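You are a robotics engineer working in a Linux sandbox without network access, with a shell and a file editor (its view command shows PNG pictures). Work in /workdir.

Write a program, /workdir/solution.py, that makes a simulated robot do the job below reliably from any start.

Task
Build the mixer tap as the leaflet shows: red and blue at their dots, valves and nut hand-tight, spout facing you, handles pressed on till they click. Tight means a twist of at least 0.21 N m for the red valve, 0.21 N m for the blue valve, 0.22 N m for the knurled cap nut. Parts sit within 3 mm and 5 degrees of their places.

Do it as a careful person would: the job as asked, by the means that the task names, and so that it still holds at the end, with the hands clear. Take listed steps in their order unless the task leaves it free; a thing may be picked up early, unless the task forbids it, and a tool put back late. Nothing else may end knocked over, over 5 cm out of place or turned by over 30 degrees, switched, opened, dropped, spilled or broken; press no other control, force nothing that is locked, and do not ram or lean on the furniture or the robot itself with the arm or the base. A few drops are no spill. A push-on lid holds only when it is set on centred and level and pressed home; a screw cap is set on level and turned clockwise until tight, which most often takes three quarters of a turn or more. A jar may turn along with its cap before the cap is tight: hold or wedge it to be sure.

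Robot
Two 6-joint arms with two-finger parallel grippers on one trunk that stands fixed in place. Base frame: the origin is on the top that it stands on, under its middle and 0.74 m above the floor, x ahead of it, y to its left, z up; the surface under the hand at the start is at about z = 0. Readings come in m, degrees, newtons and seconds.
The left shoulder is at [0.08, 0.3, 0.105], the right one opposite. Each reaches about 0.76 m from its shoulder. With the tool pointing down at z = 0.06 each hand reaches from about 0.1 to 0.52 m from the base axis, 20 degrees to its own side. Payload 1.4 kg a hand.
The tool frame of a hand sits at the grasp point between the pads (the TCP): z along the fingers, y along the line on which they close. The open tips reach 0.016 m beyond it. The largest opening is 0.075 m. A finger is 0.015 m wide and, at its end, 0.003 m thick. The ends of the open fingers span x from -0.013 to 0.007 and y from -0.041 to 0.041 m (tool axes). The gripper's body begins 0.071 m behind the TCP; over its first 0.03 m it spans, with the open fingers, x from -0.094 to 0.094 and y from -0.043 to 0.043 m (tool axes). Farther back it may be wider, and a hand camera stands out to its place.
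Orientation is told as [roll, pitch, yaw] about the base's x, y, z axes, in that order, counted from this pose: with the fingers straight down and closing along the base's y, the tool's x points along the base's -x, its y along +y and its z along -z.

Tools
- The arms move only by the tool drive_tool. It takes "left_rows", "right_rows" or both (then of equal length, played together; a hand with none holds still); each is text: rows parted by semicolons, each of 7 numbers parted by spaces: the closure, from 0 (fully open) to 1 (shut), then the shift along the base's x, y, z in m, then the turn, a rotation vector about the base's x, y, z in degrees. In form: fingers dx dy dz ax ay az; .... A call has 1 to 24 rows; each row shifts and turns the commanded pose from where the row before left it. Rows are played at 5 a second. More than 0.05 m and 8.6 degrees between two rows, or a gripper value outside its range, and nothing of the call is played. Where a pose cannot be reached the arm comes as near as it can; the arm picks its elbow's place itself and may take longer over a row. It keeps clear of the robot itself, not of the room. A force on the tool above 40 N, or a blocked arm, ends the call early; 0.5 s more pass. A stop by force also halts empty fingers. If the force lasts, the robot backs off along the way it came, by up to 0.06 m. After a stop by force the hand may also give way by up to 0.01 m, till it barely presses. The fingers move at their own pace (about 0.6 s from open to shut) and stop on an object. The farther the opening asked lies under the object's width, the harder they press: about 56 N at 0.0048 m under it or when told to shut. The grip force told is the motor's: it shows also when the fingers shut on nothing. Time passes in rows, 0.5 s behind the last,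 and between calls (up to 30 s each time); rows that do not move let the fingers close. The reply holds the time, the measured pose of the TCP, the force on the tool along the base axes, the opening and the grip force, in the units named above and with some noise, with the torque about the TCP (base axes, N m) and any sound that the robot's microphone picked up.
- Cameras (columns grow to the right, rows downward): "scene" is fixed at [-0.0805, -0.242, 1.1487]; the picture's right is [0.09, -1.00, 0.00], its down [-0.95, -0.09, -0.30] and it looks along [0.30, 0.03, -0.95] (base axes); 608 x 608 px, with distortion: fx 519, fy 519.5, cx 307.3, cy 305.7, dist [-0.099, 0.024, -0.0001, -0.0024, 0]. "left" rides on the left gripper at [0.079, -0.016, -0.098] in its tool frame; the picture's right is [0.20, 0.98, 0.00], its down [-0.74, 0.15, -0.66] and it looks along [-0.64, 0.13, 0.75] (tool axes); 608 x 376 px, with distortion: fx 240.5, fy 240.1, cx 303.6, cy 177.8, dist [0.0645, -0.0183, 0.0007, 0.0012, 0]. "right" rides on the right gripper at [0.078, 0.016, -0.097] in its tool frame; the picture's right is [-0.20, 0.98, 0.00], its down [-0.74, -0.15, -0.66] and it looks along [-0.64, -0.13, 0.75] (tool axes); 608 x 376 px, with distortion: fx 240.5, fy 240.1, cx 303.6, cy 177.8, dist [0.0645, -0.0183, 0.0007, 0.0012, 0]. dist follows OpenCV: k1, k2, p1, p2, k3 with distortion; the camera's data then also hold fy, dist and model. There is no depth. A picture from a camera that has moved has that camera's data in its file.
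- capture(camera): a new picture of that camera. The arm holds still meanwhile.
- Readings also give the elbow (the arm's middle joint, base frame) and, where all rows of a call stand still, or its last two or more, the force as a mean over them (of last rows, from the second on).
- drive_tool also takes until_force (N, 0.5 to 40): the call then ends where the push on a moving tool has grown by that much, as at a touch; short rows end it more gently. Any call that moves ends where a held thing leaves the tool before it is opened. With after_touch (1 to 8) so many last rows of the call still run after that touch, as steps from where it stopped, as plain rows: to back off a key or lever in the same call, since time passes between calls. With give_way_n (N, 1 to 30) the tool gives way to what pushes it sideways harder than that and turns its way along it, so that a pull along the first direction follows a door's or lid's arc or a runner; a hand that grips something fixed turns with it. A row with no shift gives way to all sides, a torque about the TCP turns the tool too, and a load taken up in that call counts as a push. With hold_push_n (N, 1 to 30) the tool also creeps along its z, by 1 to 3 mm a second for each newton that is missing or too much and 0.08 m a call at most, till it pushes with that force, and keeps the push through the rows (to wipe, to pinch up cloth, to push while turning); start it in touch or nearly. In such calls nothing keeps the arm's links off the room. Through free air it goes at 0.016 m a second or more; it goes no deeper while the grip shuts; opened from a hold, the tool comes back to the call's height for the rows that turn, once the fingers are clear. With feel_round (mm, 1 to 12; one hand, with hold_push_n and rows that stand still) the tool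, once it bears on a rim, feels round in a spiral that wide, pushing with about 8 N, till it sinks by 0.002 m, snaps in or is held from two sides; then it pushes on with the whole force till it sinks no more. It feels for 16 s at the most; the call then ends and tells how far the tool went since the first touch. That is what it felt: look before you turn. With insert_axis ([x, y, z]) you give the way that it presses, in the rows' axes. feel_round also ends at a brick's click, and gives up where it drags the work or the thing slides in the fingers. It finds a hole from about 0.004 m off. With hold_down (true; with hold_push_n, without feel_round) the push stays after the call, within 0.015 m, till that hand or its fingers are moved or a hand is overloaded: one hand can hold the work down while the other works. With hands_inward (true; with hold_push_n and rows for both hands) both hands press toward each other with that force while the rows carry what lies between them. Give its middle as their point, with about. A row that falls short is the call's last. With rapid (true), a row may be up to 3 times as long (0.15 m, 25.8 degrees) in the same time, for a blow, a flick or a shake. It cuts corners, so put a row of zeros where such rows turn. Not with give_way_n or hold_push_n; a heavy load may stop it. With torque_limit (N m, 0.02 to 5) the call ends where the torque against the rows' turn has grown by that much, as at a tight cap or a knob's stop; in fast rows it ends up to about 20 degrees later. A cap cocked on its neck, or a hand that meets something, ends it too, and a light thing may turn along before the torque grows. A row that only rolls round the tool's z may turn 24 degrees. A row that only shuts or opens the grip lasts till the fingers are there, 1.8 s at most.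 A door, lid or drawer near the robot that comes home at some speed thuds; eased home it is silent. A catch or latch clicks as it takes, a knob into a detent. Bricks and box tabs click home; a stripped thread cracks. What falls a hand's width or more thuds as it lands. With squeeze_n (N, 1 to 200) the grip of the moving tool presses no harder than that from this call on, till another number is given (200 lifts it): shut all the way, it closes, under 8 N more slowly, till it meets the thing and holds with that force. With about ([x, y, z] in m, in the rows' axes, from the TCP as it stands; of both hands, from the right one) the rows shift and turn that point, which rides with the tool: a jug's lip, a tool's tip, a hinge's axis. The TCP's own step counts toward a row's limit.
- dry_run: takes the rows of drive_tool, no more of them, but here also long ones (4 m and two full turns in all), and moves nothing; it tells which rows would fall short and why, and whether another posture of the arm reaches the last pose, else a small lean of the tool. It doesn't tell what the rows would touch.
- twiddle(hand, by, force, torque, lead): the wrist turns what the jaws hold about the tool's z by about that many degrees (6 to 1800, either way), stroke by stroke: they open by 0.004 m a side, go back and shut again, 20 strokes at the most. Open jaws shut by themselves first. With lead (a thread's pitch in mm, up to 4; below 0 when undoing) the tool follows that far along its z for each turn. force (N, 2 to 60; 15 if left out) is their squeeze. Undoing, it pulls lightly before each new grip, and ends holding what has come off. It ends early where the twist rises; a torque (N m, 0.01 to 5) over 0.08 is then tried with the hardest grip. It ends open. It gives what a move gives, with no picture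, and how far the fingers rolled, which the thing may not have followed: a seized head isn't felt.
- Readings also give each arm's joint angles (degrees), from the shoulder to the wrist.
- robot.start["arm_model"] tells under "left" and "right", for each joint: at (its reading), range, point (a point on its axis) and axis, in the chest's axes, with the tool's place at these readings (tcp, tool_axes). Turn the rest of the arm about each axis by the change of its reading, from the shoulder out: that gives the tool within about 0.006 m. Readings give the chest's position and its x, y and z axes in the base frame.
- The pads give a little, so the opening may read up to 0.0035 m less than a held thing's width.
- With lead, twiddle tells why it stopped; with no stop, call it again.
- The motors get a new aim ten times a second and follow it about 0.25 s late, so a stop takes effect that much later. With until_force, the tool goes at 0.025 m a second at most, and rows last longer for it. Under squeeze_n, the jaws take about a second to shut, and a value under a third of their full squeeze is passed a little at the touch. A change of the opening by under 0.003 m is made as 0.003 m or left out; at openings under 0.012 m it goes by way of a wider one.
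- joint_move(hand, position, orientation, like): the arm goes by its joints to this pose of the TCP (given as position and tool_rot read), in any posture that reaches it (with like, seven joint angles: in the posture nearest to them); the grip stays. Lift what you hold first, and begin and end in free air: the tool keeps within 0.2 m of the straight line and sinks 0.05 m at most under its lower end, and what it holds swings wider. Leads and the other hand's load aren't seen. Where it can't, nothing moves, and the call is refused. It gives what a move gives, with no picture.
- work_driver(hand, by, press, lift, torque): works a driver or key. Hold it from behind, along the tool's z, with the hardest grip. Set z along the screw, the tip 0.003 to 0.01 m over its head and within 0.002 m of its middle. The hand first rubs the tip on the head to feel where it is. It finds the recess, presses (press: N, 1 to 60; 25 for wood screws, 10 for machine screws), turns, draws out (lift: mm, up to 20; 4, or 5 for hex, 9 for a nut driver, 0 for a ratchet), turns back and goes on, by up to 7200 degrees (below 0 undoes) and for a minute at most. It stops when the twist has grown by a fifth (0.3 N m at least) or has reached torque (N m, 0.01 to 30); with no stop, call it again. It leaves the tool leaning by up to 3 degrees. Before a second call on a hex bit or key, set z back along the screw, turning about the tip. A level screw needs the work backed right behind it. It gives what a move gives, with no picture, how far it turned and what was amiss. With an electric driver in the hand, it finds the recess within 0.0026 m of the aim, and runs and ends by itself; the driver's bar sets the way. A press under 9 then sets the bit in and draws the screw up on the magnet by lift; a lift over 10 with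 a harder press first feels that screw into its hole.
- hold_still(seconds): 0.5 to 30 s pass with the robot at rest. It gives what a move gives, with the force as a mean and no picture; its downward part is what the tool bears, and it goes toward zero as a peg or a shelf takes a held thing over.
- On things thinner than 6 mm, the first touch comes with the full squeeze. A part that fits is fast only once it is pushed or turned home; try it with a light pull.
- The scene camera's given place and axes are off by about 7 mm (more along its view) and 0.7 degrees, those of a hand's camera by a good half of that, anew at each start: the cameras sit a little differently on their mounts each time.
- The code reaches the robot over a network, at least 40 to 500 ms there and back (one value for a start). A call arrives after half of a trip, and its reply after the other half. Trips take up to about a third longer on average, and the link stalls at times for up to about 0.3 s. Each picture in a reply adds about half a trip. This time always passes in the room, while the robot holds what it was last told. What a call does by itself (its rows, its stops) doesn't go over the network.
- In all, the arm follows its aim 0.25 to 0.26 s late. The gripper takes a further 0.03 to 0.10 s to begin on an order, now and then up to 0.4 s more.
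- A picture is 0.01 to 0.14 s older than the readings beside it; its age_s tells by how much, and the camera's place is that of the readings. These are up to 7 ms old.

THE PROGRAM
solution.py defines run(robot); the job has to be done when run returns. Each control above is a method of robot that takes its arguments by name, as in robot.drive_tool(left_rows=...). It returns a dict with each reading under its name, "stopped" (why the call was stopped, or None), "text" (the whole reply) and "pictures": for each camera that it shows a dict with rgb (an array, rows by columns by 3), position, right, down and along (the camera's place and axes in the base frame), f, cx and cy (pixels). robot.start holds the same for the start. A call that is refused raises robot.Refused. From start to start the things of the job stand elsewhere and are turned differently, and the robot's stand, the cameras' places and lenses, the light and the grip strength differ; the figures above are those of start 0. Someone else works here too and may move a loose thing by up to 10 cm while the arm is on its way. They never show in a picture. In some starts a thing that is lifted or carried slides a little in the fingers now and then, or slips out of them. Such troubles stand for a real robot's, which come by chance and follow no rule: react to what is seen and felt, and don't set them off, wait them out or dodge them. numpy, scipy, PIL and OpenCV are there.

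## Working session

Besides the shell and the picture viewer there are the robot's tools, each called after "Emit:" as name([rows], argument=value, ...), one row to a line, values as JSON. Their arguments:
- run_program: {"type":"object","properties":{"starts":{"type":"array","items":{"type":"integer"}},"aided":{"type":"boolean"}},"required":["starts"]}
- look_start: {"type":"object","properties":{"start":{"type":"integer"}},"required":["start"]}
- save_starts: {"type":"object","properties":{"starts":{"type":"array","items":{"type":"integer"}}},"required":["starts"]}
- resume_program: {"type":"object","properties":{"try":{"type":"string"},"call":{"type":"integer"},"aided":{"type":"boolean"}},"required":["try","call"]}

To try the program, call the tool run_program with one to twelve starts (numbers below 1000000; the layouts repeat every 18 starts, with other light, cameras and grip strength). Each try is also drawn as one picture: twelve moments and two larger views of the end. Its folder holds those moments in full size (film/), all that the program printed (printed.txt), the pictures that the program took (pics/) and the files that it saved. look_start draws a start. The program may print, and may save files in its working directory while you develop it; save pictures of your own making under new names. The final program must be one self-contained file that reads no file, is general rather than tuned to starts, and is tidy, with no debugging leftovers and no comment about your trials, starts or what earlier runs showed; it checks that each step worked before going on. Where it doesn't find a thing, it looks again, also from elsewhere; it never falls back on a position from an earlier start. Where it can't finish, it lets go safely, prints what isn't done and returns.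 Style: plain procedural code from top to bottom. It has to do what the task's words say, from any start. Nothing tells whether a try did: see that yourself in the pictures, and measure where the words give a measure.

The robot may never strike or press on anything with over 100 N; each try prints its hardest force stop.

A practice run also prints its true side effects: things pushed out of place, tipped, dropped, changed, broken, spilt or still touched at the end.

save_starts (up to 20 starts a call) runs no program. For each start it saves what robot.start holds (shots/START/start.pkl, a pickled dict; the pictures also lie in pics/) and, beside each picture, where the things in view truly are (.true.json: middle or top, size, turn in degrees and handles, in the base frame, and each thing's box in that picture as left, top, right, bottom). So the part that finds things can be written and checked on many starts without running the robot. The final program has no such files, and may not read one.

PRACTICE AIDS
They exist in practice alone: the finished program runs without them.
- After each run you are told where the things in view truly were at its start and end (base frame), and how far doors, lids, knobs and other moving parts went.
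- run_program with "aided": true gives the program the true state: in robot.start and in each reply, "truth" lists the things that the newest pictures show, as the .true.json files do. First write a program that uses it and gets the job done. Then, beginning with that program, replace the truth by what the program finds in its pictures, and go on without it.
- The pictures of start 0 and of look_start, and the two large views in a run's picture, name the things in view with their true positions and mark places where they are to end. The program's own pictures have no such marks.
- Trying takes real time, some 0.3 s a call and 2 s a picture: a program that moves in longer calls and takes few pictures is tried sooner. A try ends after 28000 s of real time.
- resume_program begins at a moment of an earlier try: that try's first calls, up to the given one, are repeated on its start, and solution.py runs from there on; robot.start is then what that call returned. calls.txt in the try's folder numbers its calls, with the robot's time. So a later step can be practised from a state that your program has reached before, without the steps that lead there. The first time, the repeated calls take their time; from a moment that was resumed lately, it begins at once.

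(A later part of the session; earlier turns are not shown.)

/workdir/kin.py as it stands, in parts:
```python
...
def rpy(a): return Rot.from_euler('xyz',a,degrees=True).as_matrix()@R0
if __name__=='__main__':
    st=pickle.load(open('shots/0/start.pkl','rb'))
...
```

```bash
cd /workdir; head -4 runs/004_start19/printed.txt; ls runs/004_start19/pics; python3 -c "
import cv2,numpy as np,glob
a=cv2.imread(sorted(glob.glob('runs/004_start19/pics/*right.png'))[-1]); b=cv2.imread('runs/004_start19/pics/000_right.png')
cv2.imwrite('v/a.png',np.hstack([b,a]))"
```

```text
start 0.0 [0.3986, -0.2962, 0.1169] [0.3, 1.8, 0.0] [0.2, 0.1, -0.3] [0.4, 26.6, 0.0, 73.8, 81.4, 89.7, 0.4] None 0.0
-80 1.1 [0.3614, -0.2957, 0.1255] [0.3, -7.6, -0.8] [9.1, 0.0, 1.5] [0.5, 9.0, 0.0, 94.0, 69.5, 89.9, 1.3] None 0.7
hold 2.8 [0.3615, -0.2964, 0.1251] [0.3, -7.5, -0.9] [7.8, 0.7, 1.0] [0.4, 9.0, 0.0, 94.0, 69.5, 89.9, 1.3] None 1.4
zero 3.8 [0.3615, -0.2966, 0.125] [0.3, -7.5, -1.0] [7.0, 0.0, 1.8] [0.4, 9.0, 0.0, 94.0, 69.4, 89.9, 1.3] None 1.82
000_left.json
000_left.png
000_right.json
000_right.png
000_scene.json
000_scene.png
098_right.json
098_right.png
099_right.json
099_right.png
100_scene.json
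100_scene.png
```

View /workdir/v/a.png

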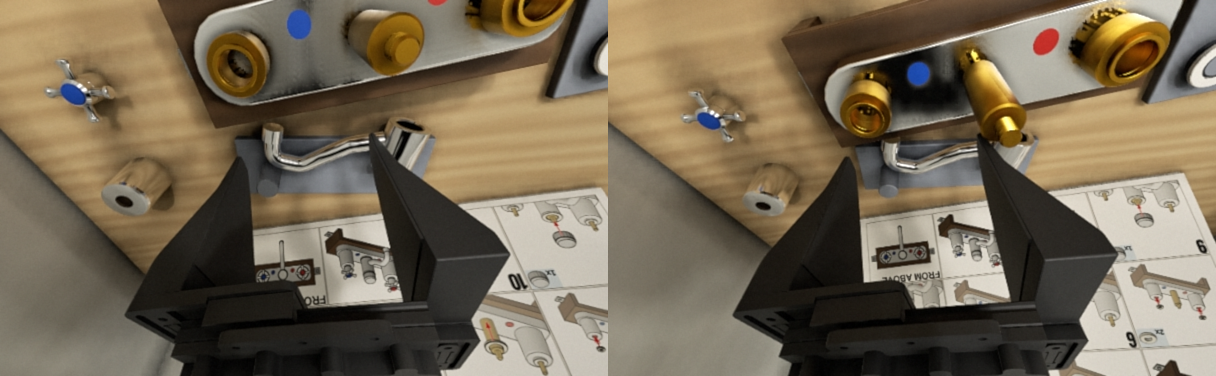

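```bash
cd /workdir; cat > cam.py <<'EOF'
import numpy as np, cv2, pickle, json
def K(c): return np.array([[c['f'],0,c['cx']],[0,c['fy'],c['cy']],[0,0,1.]])
def Rc(c):
    M=np.array([c['right'],c['down'],c['along']]).T
    u,s,v=np.linalg.svd(M); return u@v
def proj(c,P,R=None,t=None):
    R=Rc(c) if R is None else R; t=np.array(c['position']) if t is None else t
    X=(np.atleast_2d(P)-t)@R
    x=X[:,0]/X[:,2];y=X[:,1]/X[:,2];r2=x*x+y*y;k1,k2,p1,p2,k3=c['dist']
    g=1+k1*r2+k2*r2*r2
    return np.c_[c['f']*(x*g+2*p1*x*y+p2*(r2+2*x*x))+c['cx'],c['fy']*(y*g+p1*(r2+2*y*y)+2*p2*x*y)+c['cy']]
def ray(c,uv,R=None):
    R=Rc(c) if R is None else R
    n=cv2.undistortPointsIter(np.array(uv,float).reshape(-1,1,2),K(c),np.array(c['dist']),None,None,(3,30,1e-9)).reshape(-1,2)
    return np.c_[n,np.ones(len(n))]@R.T
def onplane(c,uv,z):
    d=ray(c,uv); p=np.array(c['position']); return p+d*((z-p[2])/d[:,2])[:,None]
EOF
python3 -c "
from cam import *
for s in range(18):
    d=pickle.load(open(f'shots/{s}/start.pkl','rb')); c=d['pictures']['scene']; im=c['rgb'].astype(int)
    out=[]
    for name,m in (('r',(im[...,0]>2.2*im[...,1])&(im[...,0]>100)),('b',(im[...,2]>1.8*im[...,0])&(im[...,2]>80))):
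        n,l,st,ce=cv2.connectedComponentsWithStats(m.astype('uint8'))
        for i in range(1,n):
            p=onplane(c,[ce[i]],0.04)[0]
            if 10<st[i,4]<110 and .25<p[0]<.45 and -.4<p[1]<0: out.append((name,int(st[i,4]),p[:2].round(3).tolist()))
    print(s,out)
"
```

```text
0 [('r', 92, [0.313, -0.178]), ('b', 91, [0.257, -0.189])]
1 [('r', 27, [0.344, -0.208])]
2 [('r', 43, [0.337, -0.212])]
3 [('r', 33, [0.337, -0.117]), ('b', 28, [0.339, -0.194])]
4 [('r', 36, [0.351, -0.107]), ('r', 60, [0.279, -0.209]), ('b', 54, [0.352, -0.328]), ('b', 49, [0.351, -0.185])]
5 [('r', 32, [0.347, -0.198]), ('r', 45, [0.262, -0.39]), ('b', 96, [0.37, -0.085])]
6 [('r', 20, [0.345, -0.209])]
7 [('r', 33, [0.334, -0.104]), ('b', 40, [0.334, -0.182])]
8 [('r', 55, [0.27, -0.352]), ('r', 52, [0.338, -0.143]), ('b', 48, [0.339, -0.222])]
9 [('r', 22, [0.345, -0.278]), ('r', 37, [0.311, -0.074]), ('b', 35, [0.311, -0.153])]
10 [('r', 25, [0.363, -0.139]), ('b', 13, [0.419, -0.392]), ('b', 26, [0.363, -0.219])]
11 [('r', 50, [0.326, -0.331]), ('r', 38, [0.338, -0.075]), ('b', 40, [0.338, -0.153])]
12 [('r', 32, [0.31, -0.092]), ('b', 25, [0.271, -0.322]), ('b', 29, [0.31, -0.171])]
13 [('r', 22, [0.332, -0.21]), ('b', 80, [0.337, -0.099])]
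14 [('r', 36, [0.424, -0.376]), ('r', 57, [0.348, -0.178]), ('b', 41, [0.348, -0.257])]
15 [('r', 105, [0.292, -0.134]), ('b', 92, [0.255, -0.253])]
16 [('r', 49, [0.367, -0.06]), ('r', 65, [0.288, -0.253]), ('b', 32, [0.376, -0.322]), ('b', 51, [0.368, -0.137])]
17 [('r', 45, [0.357, -0.242]), ('b', 29, [0.359, -0.322])]
```

```bash
cd /workdir; cat > lib0.py <<'EOF'
import numpy as np, pickle, time, cv2
from scipy.spatial.transform import Rotation as Rot
R0=np.diag([-1.,1,-1])
J=[0,1,3,4,5,6]
G={}
def rv(v): return Rot.from_rotvec(v,degrees=True).as_matrix()
def rpy(a): return Rot.from_euler('xyz',a,degrees=True).as_matrix()@R0
def setup(robot):
    G['robot']=robot; G['r']=robot.start; G['log']=[]; G['grip']={'left':0,'right':0}
    st=robot.start
    if 'arm_model' in st:
      for side in ('left','right'):
        m=st['arm_model'][side]
        ax=np.array(m['axis'])[J]; ax/=np.linalg.norm(ax,axis=1)[:,None]
        G[side]=dict(at=np.array(m['at'])[J],rng=np.array(m['range'])[J],pt=np.array(m['point'])[J]+st['chest position'],ax=ax,
           tcp=np.array(m['tcp'])+st['chest position'],R=Rot.from_matrix(np.array(m['tool_axes']).T).as_matrix())
def fk(side,q):
    s=G[side];R=np.eye(3);t=np.zeros(3);P=[];A=[]
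    for i in range(6):
        p=R@s['pt'][i]+t; a=R@s['ax'][i]; P.append(p);A.append(a)
        Q=rv(a*(q[i]-s['at'][i])); R=Q@R; t=Q@(t-p)+p
    return R@s['tcp']+t,R@s['R'],np.array(P),np.array(A)
def ik(side,p,R,q0=None,margin=1):
    s=G[side]
    if q0 is None:
        q0=s['at'].copy(); az=np.degrees(np.arctan2(p[1]-s['pt'][0][1],p[0]-s['pt'][0][0])); q0[0]=az*s['ax'][0][2]
    q=np.array(q0,float)
    for it in range(60):
        pp,RR,P,A=fk(side,q)
        e=np.r_[p-pp,0.2*Rot.from_matrix(R@RR.T).as_rotvec()]
        if np.linalg.norm(e)<1e-5: break
        Jm=np.vstack([np.cross(A,pp-P).T,0.2*A.T])
        dq=np.degrees(np.linalg.solve(Jm.T@Jm+1e-4*np.eye(6),Jm.T@e))
        dq*=min(1,20/max(abs(dq).max(),1e-9))
        q=np.clip(q+dq,s['rng'][:,0]+margin,s['rng'][:,1]-margin)
    return q,np.linalg.norm(e)
def pose(side): r=G['r']; return np.array(r[side+'_position']),rpy(r[side+'_tool_rot'])
def joints(side): return np.array(G['r'][side+'_joint angles'])[J]
def posture(side,p,lean=0,roll=0,side_lean=0):
    b=G[side]['pt'][0]; az=np.degrees(np.arctan2(p[1]-b[1],p[0]-b[0]))
    return rv([0,0,az])@rv([0,-lean,0])@rv([side_lean,0,0])@rv([0,0,roll])@R0
def play(side,poses,**kw):
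    p,R=pose(side); rows=[]
    for (p1,R1) in poses:
        rows.append('%.3f '%G['grip'][side]+' '.join('%.5f'%v for v in np.r_[p1-p,Rot.from_matrix(R1@R.T).as_rotvec(degrees=True)])); p,R=p1,R1
    for i in range(0,len(rows),24):
        G['r']=G['robot'].drive_tool(**{side+'_rows':';'.join(rows[i:i+24])},**kw)
        if G['r']['stopped'] or 'out of reach' in G['r']['text']: print('!!',G['r']['stopped'],[l for l in G['r']['text'].split('\n') if 'reach' in l])
        if G['r']['stopped']: break
    return G['r']
def jmove(side,p,R):
    q1,e=ik(side,p,R)
    if e>1e-3: print('unreach',p); return False
    q0=joints(side); pa,Ra=pose(side)
    n=int(max(abs(q1-q0).max()/5,np.linalg.norm(p-pa)/0.025,np.degrees(Rot.from_matrix(R@Ra.T).magnitude())/5,1))+1
    play(side,[fk(side,q0+(q1-q0)*(i+1)/n)[:2] for i in range(n)]); return True
def line(side,p,R=None,step=0.02,**kw):
    pa,Ra=pose(side); R=Ra if R is None else R
    w=Rot.from_matrix(R@Ra.T).as_rotvec(degrees=True)
    n=int(max(np.linalg.norm(p-pa)/step,np.linalg.norm(w)/6))+1
    return play(side,[(pa+(p-pa)*(i+1)/n,rv(w*(i+1)/n)@Ra) for i in range(n)],**kw)
def grip(side,g,n=1,**kw):
    G['grip'][side]=g
    G['r']=G['robot'].drive_tool(**{side+'_rows':';'.join(['%.3f 0 0 0 0 0 0'%g]*n)},**kw); return G['r']
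def snap(cam,tag=''):
    r=G['robot'].capture(camera=cam); c=r['pictures'][cam]
    G['log'].append(dict(cam=cam,tag=tag,pic=c,truth=r.get('truth'),read={k:v for k,v in G['r'].items() if k not in('pictures','truth','text')}))
    return c
def dump(): pickle.dump(G['log'],open('log.pkl','wb'))
EOF
cat > s1.py <<'EOF'
def run(robot):
    setup(robot); S='right'
    T={}
    for t in robot.start['truth']: T.setdefault(t['name'],[]).append(np.array(t['centre']))
    p,R=pose(S)
    line(S,p+[0.01,0,0.05],posture(S,p,15))
    def view(tgt,z,lean,roll,back=0.0,tag=''):
        # put target on a ray 18 deg above the camera axis
        p=np.array([tgt[0],tgt[1],z])
        for i in range(4):
            R=posture(S,p,lean,roll)
            d=R@np.array([-0.40,-0.03,0.91]); c=R@np.array([0.078,0.016,-0.097])
            k=(tgt[2]-(z+c[2]))/d[2]
            p=tgt-d*k-c
        if jmove(S,p,R):
            G['r']=robot.hold_still(seconds=0.5); snap(S,tag)
    sp=T['swivel spout'][0]
    tap=np.array([0.345,-0.15,0.05])
    view(tap,0.17,15,0,tag='tap')
    for roll in (-110,-70,-35,0,35,70,110):
        view(tap,0.165,15,roll,tag='tap')
    view(tap,0.2,30,0,tag='tap')
    view(tap,0.16,45,0,tag='tap')
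    view(tap,0.165,15,0,tag='tap')
    for dy in (-0.07,0.07):
        for roll in (-60,0,60):
            view(tap+[0,dy,0],0.16,15,roll,tag='sock')
    for roll in (-60,0,60):
        view(sp,0.16,25,roll,tag='spout')
    view(tap,0.17,15,0,tag='tap')
    for n in ('knurled cap nut','red-capped handle','valve shroud'):
        t=T[n][0]
        view(t,0.17,15,0,tag=n)
        view(t,0.10,0,0,tag=n)
        view(t,0.07,0,0,tag=n)
        view(t,0.17,15,0,tag=n)
    view(tap,0.17,20,0,tag='tap')
    t=T['blue valve'][0]
    view(t,0.15,20,0,tag='bv'); view(t,0.10,15,0,tag='bv')
    view(t,0.15,20,0,tag='bv')
    view(tap,0.17,20,0,tag='tap')
    S='left'
    p,R=pose(S)
    line(S,p+[0.01,0,0.05],posture(S,p,15))
    for n in ('large white ring','small white ring','red valve','black sealing washer'):
        t=T[n][0]
        view(t,0.16,15,0,tag=n)
        view(t,0.10,10,0,tag=n)
        view(t,0.06 if n!='red valve' else 0.1,10,0 if n!='red valve' else 50,tag=n)
        view(t,0.16,15,0,tag=n)
    for g in (0,0.25,0.5,0.75,1):
        for s in ('left','right'):
            grip(s,g,3); snap(s,'grip')
    dump()
EOF
cat lib0.py s1.py > solution.py
```

```text
(no output)
```

Emit:
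run_program(starts=[4], aided=true)

```text
start 4: the program ran to its end; ended at 194 s after 179 calls; force stops 0; side effects: none; picture: runs/005_start4/film.png
truly, at the start (base frame, m): black sealing washer middle [0.26, 0.122, 0.021], turned -91.0 degrees; valve shroud middle [0.176, -0.354, 0.023], turned 92.0 degrees; small white ring middle [0.395, 0.119, 0.02], turned -91.0 degrees; large white ring middle [0.46, 0.117, 0.02], turned -91.0 degrees; black sealing washer middle [0.259, 0.058, 0.021], turned -91.0 degrees; valve shroud middle [0.258, -0.364, 0.023], turned -134.0 degrees; small white ring middle [0.394, 0.055, 0.02], turned -91.0 degrees; large white ring middle [0.459, 0.053, 0.02], turned -91.0 degrees; swivel spout middle [0.458, -0.244, 0.045], turned -178.0 degrees; red valve middle [0.327, 0.12, 0.041], turned -91.0 degrees; red-capped handle middle [0.273, -0.222, 0.014], turned 36.0 degrees; blue valve middle [0.431, -0.025, 0.016], turned -160.0 degrees; blue-capped handle middle [0.348, -0.344, 0.014], turned 144.0 degrees; knurled cap nut middle [0.255, -0.135, 0.011], turned 129.0 degrees; clear juice cup middle [0.368, 0.285, 0.026], turned -90.0 degrees; crank middle [0.478, 0.329, 0.039], turned -90.0 degrees
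truly, at the end (base frame, m): black sealing washer middle [0.26, 0.122, 0.021], turned -91.0 degrees; valve shroud middle [0.176, -0.354, 0.023], turned 92.0 degrees; small white ring middle [0.395, 0.119, 0.02], turned -91.0 degrees; large white ring middle [0.46, 0.117, 0.02], turned -91.0 degrees; black sealing washer middle [0.259, 0.058, 0.021], turned -91.0 degrees; valve shroud middle [0.258, -0.364, 0.023], turned -134.0 degrees; small white ring middle [0.394, 0.055, 0.02], turned -91.0 degrees; large white ring middle [0.459, 0.053, 0.02], turned -91.0 degrees; swivel spout middle [0.458, -0.244, 0.045], turned -178.0 degrees; red valve middle [0.327, 0.12, 0.041], turned -91.0 degrees; red-capped handle middle [0.273, -0.222, 0.014], turned 36.0 degrees; blue valve middle [0.431, -0.025, 0.016], turned -160.0 degrees; blue-capped handle middle [0.348, -0.344, 0.014], turned 144.0 degrees; knurled cap nut middle [0.255, -0.135, 0.011], turned 129.0 degrees; pip sieve middle [0.253, 0.198, 0.009], turned -90.0 degrees; brown auger middle [0.253, 0.29, 0.048], turned -90.0 degrees
!! stopped in row 6 (right hand): the arm was blocked (forearm on something outside); the commanded pose is now the measured one []
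unreach [ 0.1117042  -0.31207805  0.17      ]
unreach [ 0.1117042  -0.31207805  0.17      ]
```

```bash
cd /workdir; ls runs/005_start4; cat > mont.py <<'EOF'
import pickle,sys,cv2,numpy as np
def mont(ims,cols,out,labels=None,scale=1):
    o=[]
    for i,im in enumerate(ims):
        im=np.ascontiguousarray(im.copy())
        if scale!=1: im=cv2.resize(im,None,fx=scale,fy=scale,interpolation=cv2.INTER_CUBIC if scale>1 else cv2.INTER_AREA)
        if labels: cv2.putText(im,str(labels[i]),(4,im.shape[0]-6),0,0.55,(255,255,0),2)
        o.append(im)
    H=max(i.shape[0] for i in o);W=max(i.shape[1] for i in o)
    o=[np.pad(i,((0,H-i.shape[0]),(0,W-i.shape[1]),(0,0))) for i in o]
    while len(o)%cols: o.append(np.zeros_like(o[0]))
    cv2.imwrite(out,np.vstack([np.hstack(o[i:i+cols]) for i in range(0,len(o),cols)])[:,:,::-1])
if __name__=='__main__':
    L=pickle.load(open(sys.argv[1],'rb')); idx=eval(sys.argv[2])
    mont([L[i]['pic']['rgb'] for i in idx],3,'v/a.png',[f"{i} {L[i]['tag']}" for i in idx],float(sys.argv[3]) if len(sys.argv)>3 else 1)
EOF
python3 mont.py runs/005_start4/log.pkl "range(0,12)"
```

```text
calls.txt
film
film.png
log.pkl
pics
printed.txt
solution.py
```

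View /workdir/v/a.png

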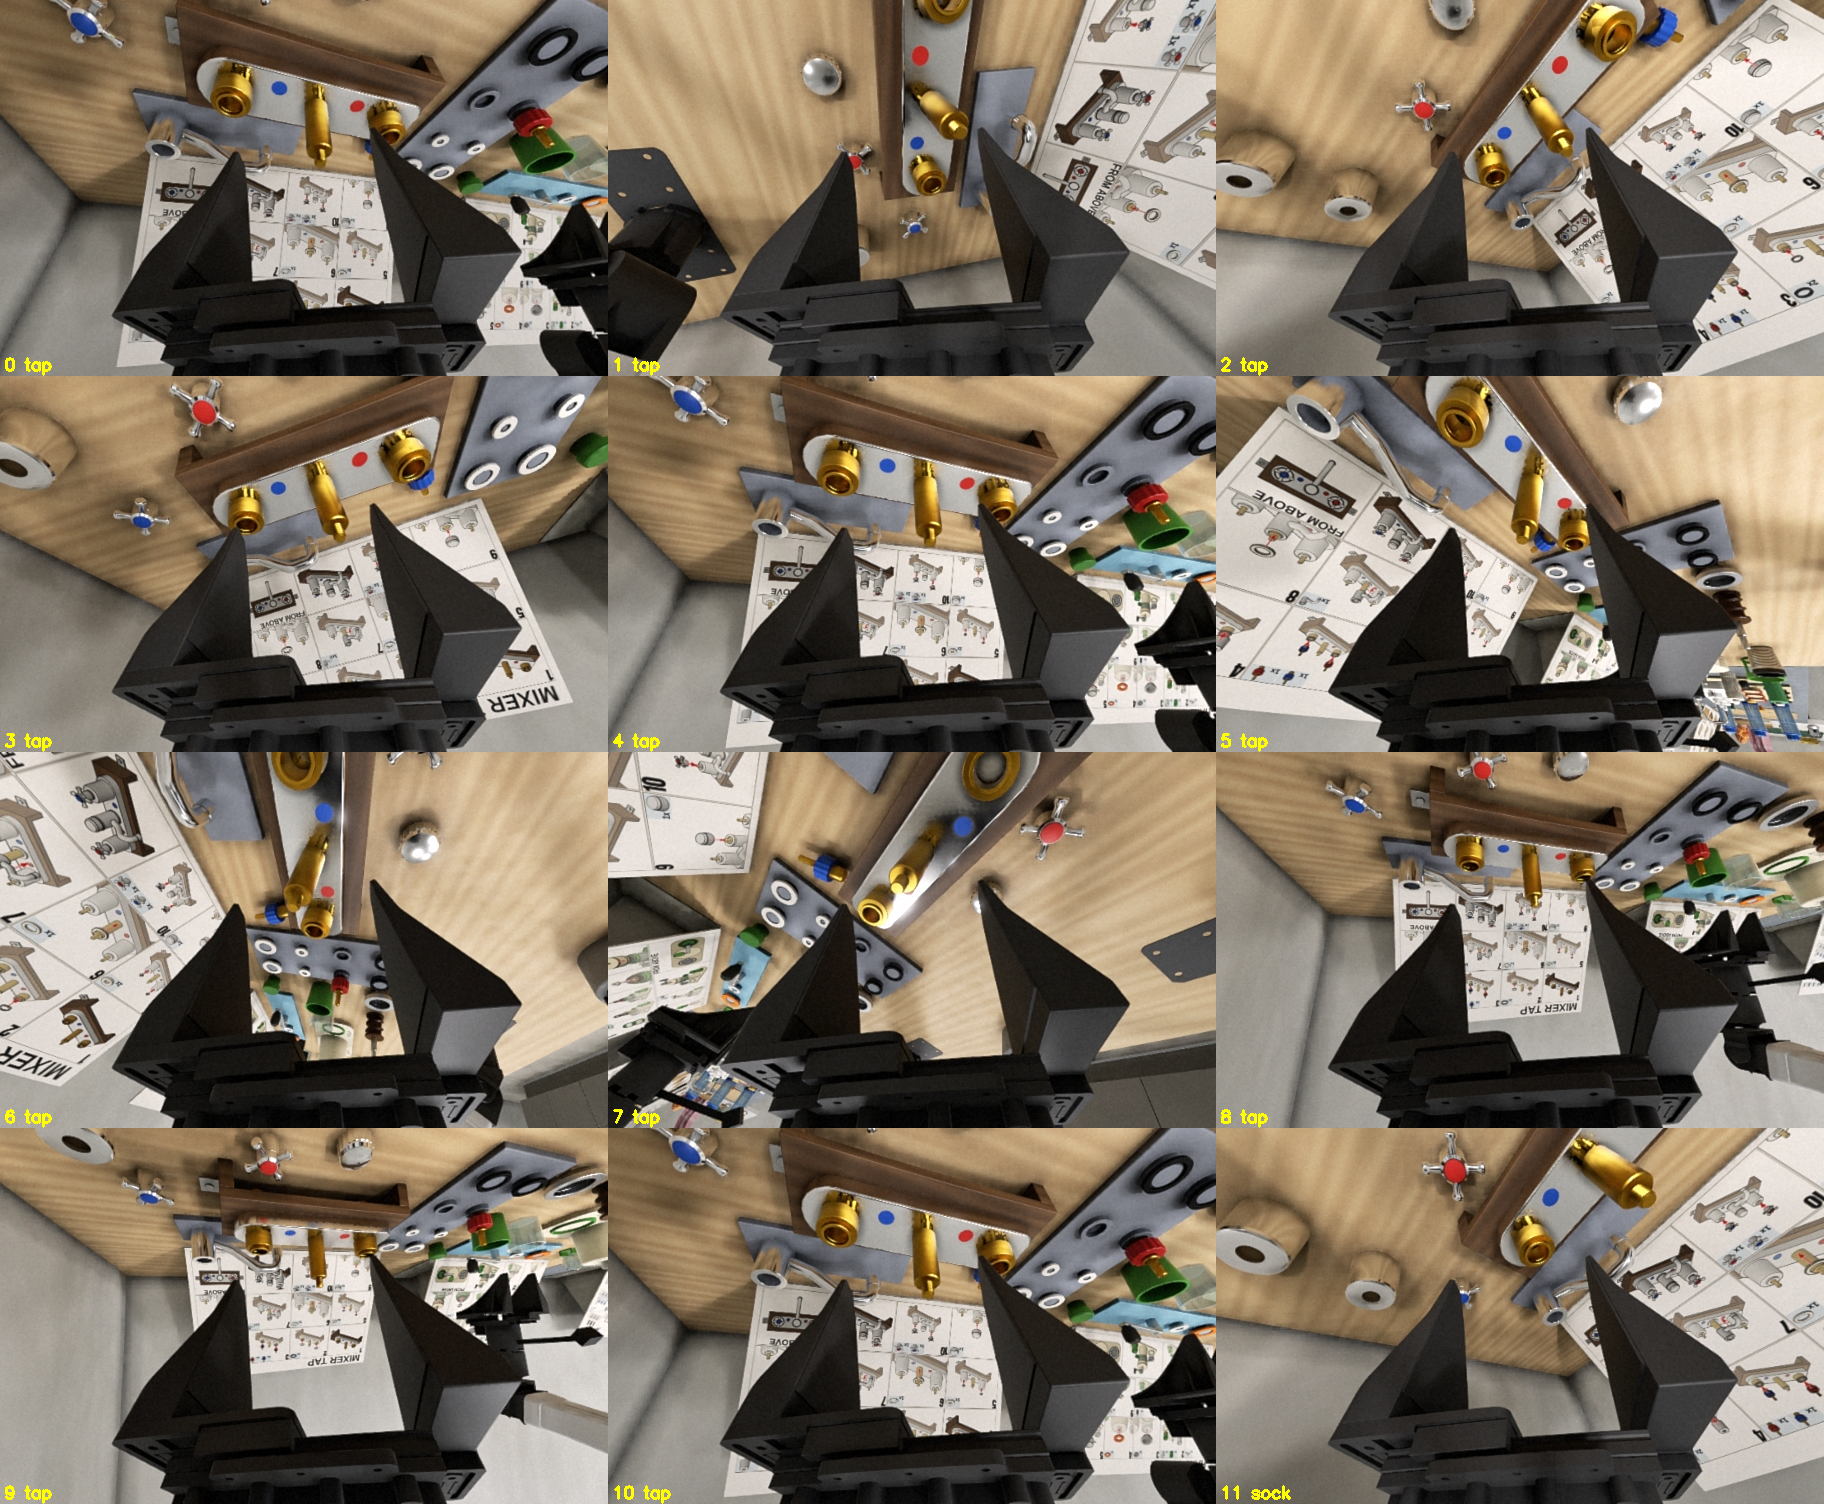

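```bash
cd /workdir; python3 -c "
import pickle
L=pickle.load(open('runs/005_start4/log.pkl','rb'))
for i,l in enumerate(L): 
    s=l['cam'];print(i,l['tag'],l['read']['t'],l['read'][s+'_position'],l['read'][s+'_tool_rot'],l['read'][s+'_joint angles'])
" | sed -n '18,36p'; python3 mont.py runs/005_start4/log.pkl "[17,18,19,22,23,26,27,29,30,33,36,37]"
```

```text
17 spout 78.3 [0.3804, -0.2415, 0.1607] [21.5, -12.3, -51.0] [2.5, -4.9, 0.0, 104.0, 56.5, 86.6, 51.9]
18 spout 82.5 [0.3782, -0.2616, 0.1604] [0.8, -25.3, 5.9] [6.6, -2.9, 0.0, 100.3, 57.2, 89.5, 0.6]
19 spout 86.6 [0.4024, -0.271, 0.1599] [-22.2, -12.3, 66.9] [12.3, -1.6, 0.0, 101.3, 55.3, 93.3, -52.9]
20 tap 90.5 [0.3013, -0.182, 0.1686] [-0.5, -14.6, 27.0] [26.3, -3.9, 0.0, 97.6, 71.6, 90.3, -0.6]
21 knurled cap nut 93.4 [0.1922, -0.1934, 0.1723] [0.4, -15.3, 38.3] [38.6, -25.3, 0.0, 112.4, 77.6, 89.7, 0.3]
22 knurled cap nut 96.5 [0.2553, -0.1454, 0.099] [-0.1, 0.1, 37.9] [38.3, 5.0, 0.0, 105.4, 69.8, 90.1, 0.4]
23 knurled cap nut 98.7 [0.2665, -0.1379, 0.0835] [0.0, -0.7, 37.9] [38.1, 7.6, 0.0, 105.9, 65.8, 90.0, 0.2]
24 knurled cap nut 101.8 [0.1974, -0.1927, 0.1572] [0.1, -14.6, 38.1] [37.9, -24.5, 0.0, 115.5, 74.5, 89.9, -0.3]
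25 red-capped handle 104.6 [0.1945, -0.255, 0.17] [-0.1, -14.9, 18.4] [18.6, -31.0, 0.0, 115.8, 80.3, 90.1, 0.2]
26 red-capped handle 107.7 [0.2723, -0.2321, 0.0997] [-0.1, 0.2, 17.5] [17.7, -0.6, 0.0, 111.0, 69.8, 90.1, 0.2]
27 red-capped handle 109.9 [0.285, -0.2292, 0.0796] [0.3, -0.2, 17.3] [17.3, 2.5, 0.0, 112.4, 64.9, 89.7, 0.0]
28 red-capped handle 113.0 [0.2001, -0.2551, 0.1615] [-0.1, -15.1, 17.6] [17.9, -30.6, 0.0, 117.6, 77.9, 90.2, 0.3]
29 valve shroud 116.8 [0.1712, -0.3633, 0.0991] [0.0, 0.0, -29.4] [-29.5, -22.3, 0.0, 128.3, 73.9, 90.0, -0.1]
30 valve shroud 119.1 [0.1825, -0.3705, 0.069] [-0.1, 0.1, -30.1] [-29.8, -18.1, 0.0, 132.5, 65.7, 90.1, 0.3]
31 tap 123.3 [0.2844, -0.189, 0.1689] [0.2, -20.0, 26.1] [26.1, -12.7, 0.0, 105.7, 67.0, 89.8, 0.0]
32 bv 126.2 [0.367, -0.0822, 0.1518] [-0.2, -19.7, 35.4] [35.5, 14.6, 0.0, 81.7, 63.9, 90.3, 0.1]
33 bv 128.8 [0.4183, -0.0465, 0.1025] [-0.1, -15.5, 35.5] [35.3, 33.5, 0.0, 65.6, 65.5, 90.1, -0.1]
34 bv 131.3 [0.3692, -0.08, 0.1442] [0.1, -19.4, 35.5] [35.4, 15.5, 0.0, 82.3, 62.8, 89.8, -0.1]
35 tap 134.2 [0.2845, -0.1856, 0.1737] [0.3, -20.6, 26.6] [26.9, -12.8, 0.0, 104.8, 67.3, 89.8, 0.3]
```

View /workdir/v/a.png

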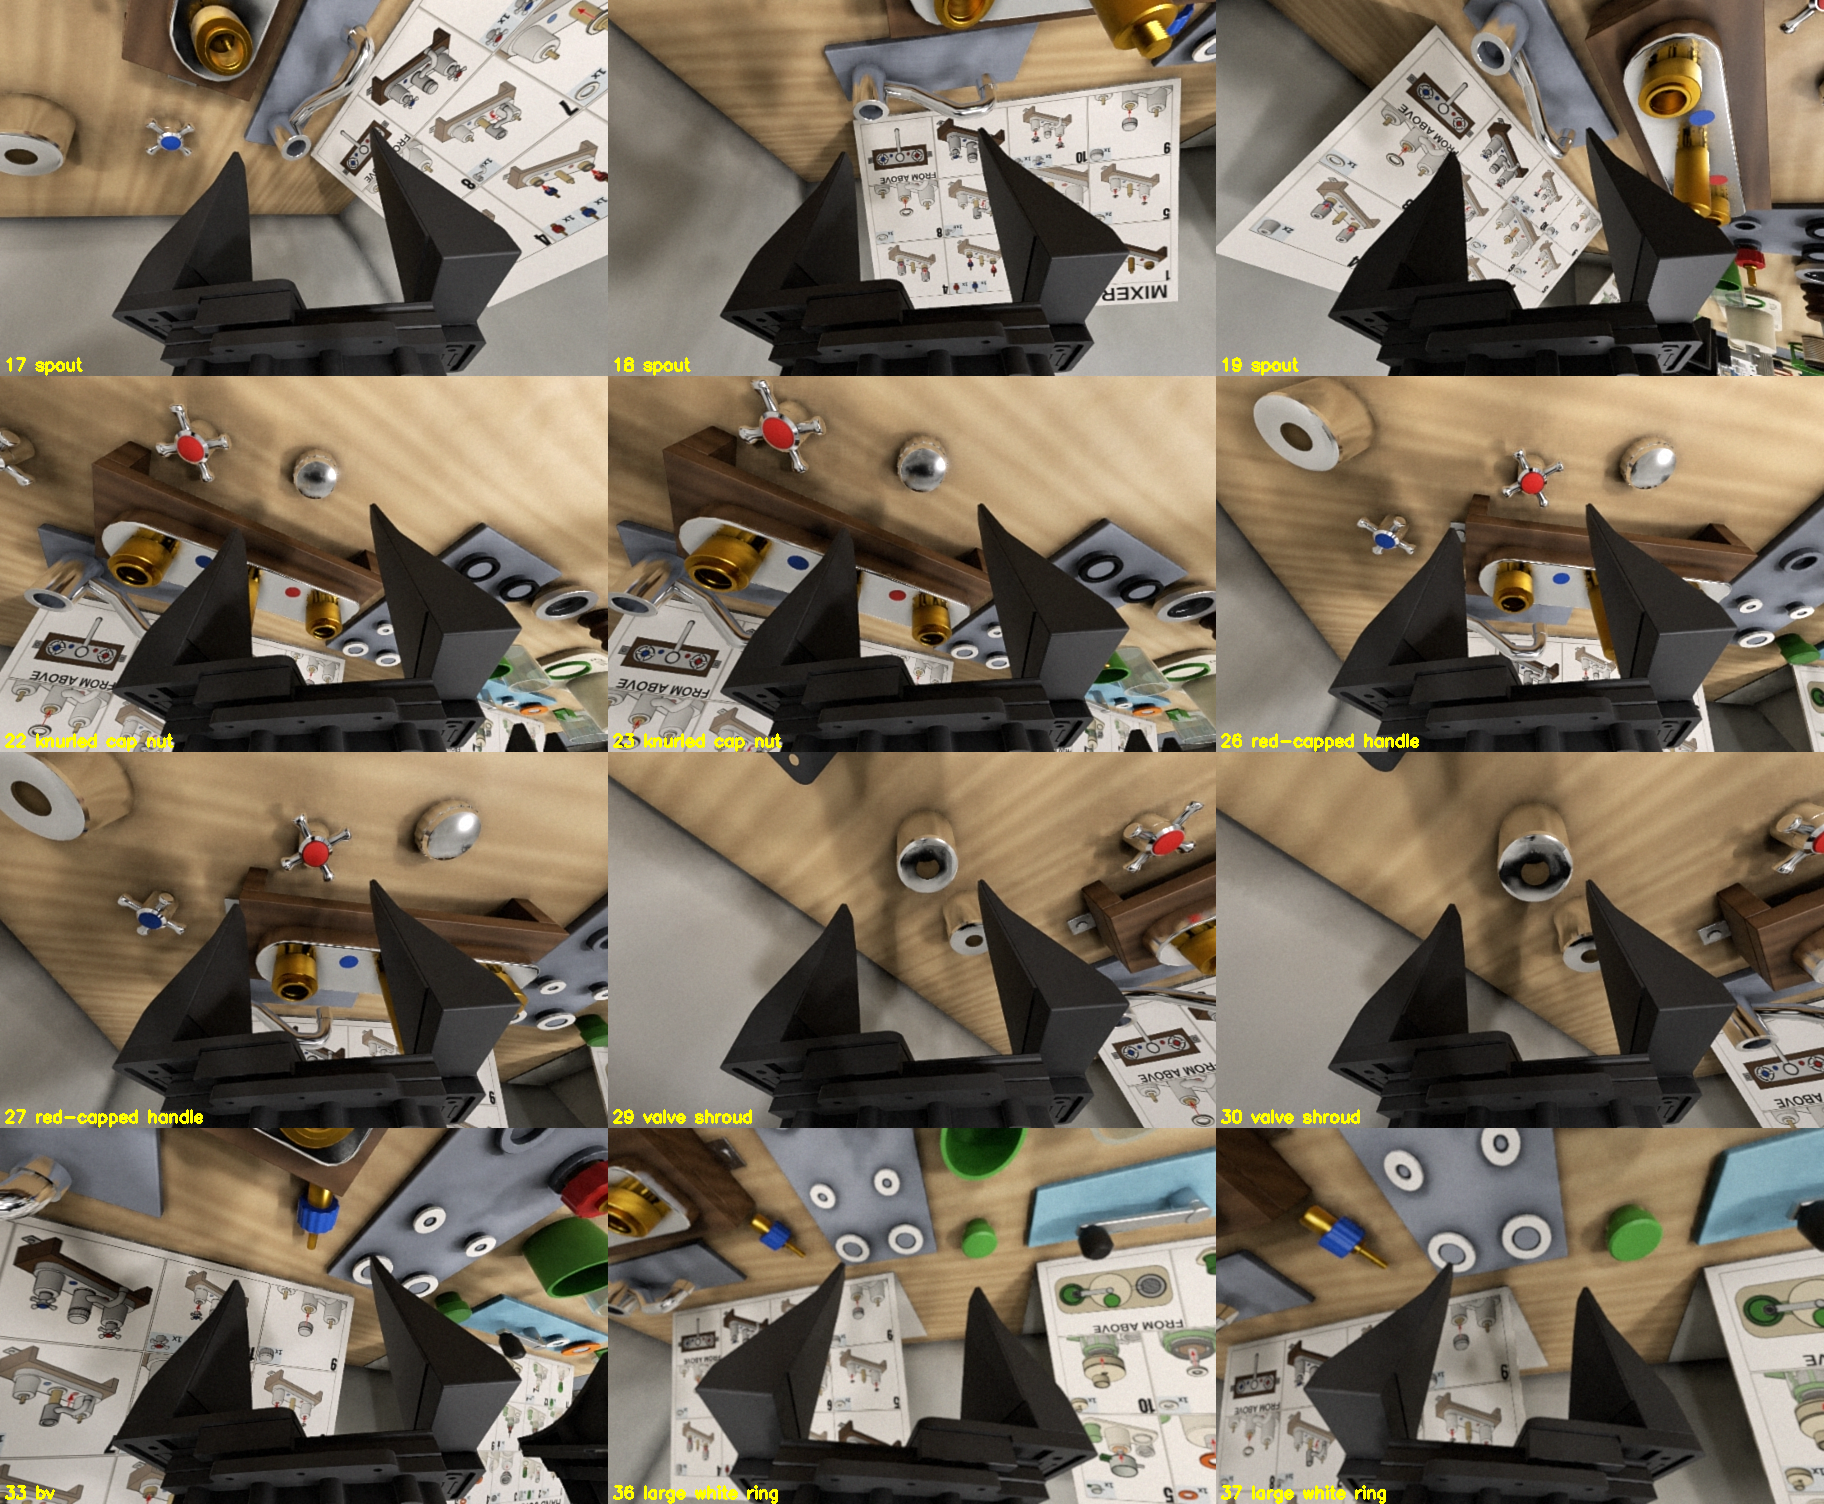

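```bash
cd /workdir; cat > truepose.py <<'EOF'
from cam import *
from scipy.spatial.transform import Rotation as Rot
from scipy.optimize import least_squares
th=np.linspace(0,2*np.pi,48,endpoint=False)
def circ(c,r,z): return np.c_[c[0]+r*np.cos(th),c[1]+r*np.sin(th),np.full(len(th),z)]
def pts(t):
    n=t['name'];c=t['centre']
    if t['tilt']>3: return None
    if n=='black sealing washer': return np.r_[circ(c,.017,c[2]-.0025),circ(c,.017,c[2]+.0025)]
    if n=='small white ring': return np.r_[circ(c,.011,c[2]-.002),circ(c,.011,c[2]+.002)]
    if n=='large white ring': return np.r_[circ(c,.0185,c[2]-.002),circ(c,.0185,c[2]+.002)]
    if n=='valve shroud': return np.r_[circ(c,.023,c[2]-.023),circ(c,.023,c[2]+.0235)]
    if n=='knurled cap nut': return np.r_[circ(c,.018,c[2]-.011),circ(c,.018,c[2]+.007),circ(c,.012,c[2]+.011)]
    if n.endswith('cup'): return np.r_[circ(c,.0265,c[2]-.026),circ(c,.0265,c[2]+.026)]
def fit(c,truth):
    it=[(pts(t),np.array(t['box'],float)) for t in truth if 'box' in t and pts(t) is not None]
    it=[(p,b) for p,b in it if b[0]>-30 and b[2]<640 and b[1]>-30 and b[3]<400]
    R0=Rc(c);t0=np.array(c['position'])
    def res(x):
        R=Rot.from_rotvec(x[:3]).as_matrix()@R0; o=[x[:3]/0.1,x[3:]/0.03]
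        for p,b in it:
            u=proj(c,p,R,t0+x[3:]); o.append((np.r_[u.min(0),u.max(0)]-b)/1.0)
        return np.concatenate(o)
    s=least_squares(res,np.zeros(6),loss='soft_l1')
    C=np.linalg.inv(s.jac.T@s.jac)
    return s.x,len(it),np.sqrt(np.mean(s.fun[6:]**2)) if it else 0,np.sqrt(np.diag(C))
if __name__=='__main__':
    import sys
    np.set_printoptions(precision=1,suppress=True,linewidth=200)
    L=pickle.load(open(sys.argv[1],'rb'))
    for i,l in enumerate(L):
        x,n,r,sd=fit(l['pic'],l['truth']); s=l['cam']
        if n>=3: print(i,s[0],np.array(l['read'][s+'_joint angles'])[[0,1,3,4,5,6]],'rot',np.degrees(x[:3]),'t',x[3:]*1e3,n,round(r,1),'sd',np.degrees(sd[:3]).max().round(1),(sd[3:].max()*1e3).round(1))
EOF
python3 truepose.py runs/005_start4/log.pkl
```

```text
(no output)
```

```bash
cd /workdir; python3 -c "
import pickle
L=pickle.load(open('runs/005_start4/log.pkl','rb'))
print(str(L[0]['truth'])[:900])
print(L[0]['pic'].keys())
"; ls runs/005_start4/pics | head -20;  ls runs/005_start4/pics | wc -l
```

```text
[{'name': 'black sealing washer', 'centre': [0.26, 0.122, 0.021], 'size': [0.034, 0.034, 0.005], 'yaw': -91.0, 'tilt': 0, 'foot_top_z': [0.018, 0.023]}, {'name': 'valve shroud', 'centre': [0.176, -0.354, 0.023], 'size': [0.046, 0.046, 0.046], 'yaw': 92.0, 'tilt': 0, 'foot_top_z': [0.0, 0.047]}, {'name': 'small white ring', 'centre': [0.395, 0.119, 0.02], 'size': [0.022, 0.022, 0.004], 'yaw': -91.0, 'tilt': 0, 'foot_top_z': [0.018, 0.022]}, {'name': 'large white ring', 'centre': [0.46, 0.117, 0.02], 'size': [0.038, 0.036, 0.004], 'yaw': -91.0, 'tilt': 0, 'foot_top_z': [0.018, 0.022]}, {'name': 'black sealing washer', 'centre': [0.259, 0.058, 0.021], 'size': [0.034, 0.034, 0.005], 'yaw': -91.0, 'tilt': 0, 'foot_top_z': [0.018, 0.023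]}, {'name': 'valve shroud', 'centre': [0.258, -0.364, 0.023], 'size': [0.046, 0.046, 0.046], 'yaw': -134.0, 'tilt': 0, 'foot_top_z': [0.0, 0.047]}, {'name': 's
dict_keys(['position', 'right', 'down', 'along', 'f', 'cx', 'cy', 'fy', 'dist', 'model', 'age_s', 'rgb'])
000_left.json
000_left.png
000_right.json
000_right.png
000_scene.json
000_scene.png
004_right.json
004_right.png
008_right.json
008_right.png
011_right.json
011_right.png
015_right.json
015_right.png
018_right.json
018_right.png
022_right.json
022_right.png
025_right.json
025_right.png
130
```

```bash
cd /workdir; python3 -c "
from truepose import *
np.set_printoptions(precision=1,suppress=True,linewidth=200)
for s in range(18):
    d=pickle.load(open(f'shots/{s}/start.pkl','rb'))
    for cam in ('scene','right','left'):
        T=json.load(open(f'shots/{s}/pics/000_{cam}.true.json'))['things']
        x,n,r,sd=fit(d['pictures'][cam],T)
        if n>=3 and cam!='scene': print(s,cam,'rot',np.degrees(x[:3]),'t',x[3:]*1e3,n,round(r,1),'sd',np.degrees(sd[:3]).max().round(1),(sd[3:].max()*1e3).round(1), d[cam+'_tool_rot'],d[cam+'_position'])
"
python3 -c "
import pickle,cv2,numpy as np
from mont import mont
L=pickle.load(open('runs/005_start4/log.pkl','rb'))
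def cr(i,x,y,w=75,h=62): 
    im=np.pad(L[i]['pic']['rgb'],((100,100),(100,100),(0,0))); return im[y+100-h:y+100+h,x+100-w:x+100+w]
mont([cr(2,390,45),cr(11,395,55),cr(19,455,85),cr(17,222,45),cr(27,316,100),cr(27,448,78),cr(33,318,85),cr(19,290,50),cr(3,407,85)],3,'v/a.png',scale=4)
"
```

```text
0 right rot [-1.  13.  -2.9] t [38.3  4.7 27.6] 4 17.6 sd 0.5 4.1 [0.2, 2.0, 0.0] [0.3976, -0.2969, 0.1177]
2 right rot [-7.2  9.5 -4.6] t [35.4 72.4 17.6] 3 19.0 sd 5.0 43.6 [0.2, 1.9, 0.0] [0.3981, -0.2966, 0.1186]
3 left rot [-0.9  1.6 -1.7] t [ 6.8  7.8 -5. ] 4 10.5 sd 0.7 2.8 [-0.3, 1.2, 0.0] [0.3978, 0.2967, 0.1098]
4 left rot [-1.6  2.  -1.3] t [ 2.4  6.7 -1.5] 4 2.2 sd 0.8 3.1 [-0.3, 1.2, 0.0] [0.3977, 0.2963, 0.11]
8 left rot [-2.   3.1  2.6] t [ 7.   4.  -3.3] 4 4.4 sd 0.8 2.9 [-0.3, 1.2, 0.0] [0.3984, 0.2963, 0.1141]
9 left rot [-1.9  1.6 -6.1] t [ 2.7 12.5  0. ] 4 0.6 sd 0.8 3.7 [-0.2, 1.3, 0.1] [0.3974, 0.2967, 0.1097]
10 left rot [-1.2  0.2  2.3] t [ 2.3  2.8 -2. ] 5 5.6 sd 0.7 2.5 [-0.2, 1.4, 0.0] [0.3968, 0.2964, 0.1102]
11 left rot [-1.3 -1.7  1.9] t [-2.8  5.  -1.6] 6 1.3 sd 0.6 2.1 [-0.3, 1.6, -0.1] [0.3966, 0.2964, 0.1114]
12 left rot [-1.  -2.4  7.1] t [-10.9  -5.4  -5.2] 3 8.6 sd 4.2 14.7 [-0.4, 1.4, 0.0] [0.3974, 0.2965, 0.1091]
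14 left rot [-2.5  1.8 -2.8] t [ 8.6  7.4 -3.6] 4 15.0 sd 1.1 4.1 [-0.3, 1.2, 0.0] [0.3977, 0.2965, 0.1114]
15 right rot [ 2.  14.  -1.2] t [ 52.2 -23.8  20.6] 3 7.3 sd 4.3 16.2 [0.3, 2.2, 0.2] [0.3969, -0.2966, 0.1185]
16 left rot [-0.1  1.  -2.3] t [4.1 4.8 0.4] 6 1.2 sd 0.6 2.0 [-0.2, 1.3, 0.1] [0.3974, 0.297, 0.1102]
```

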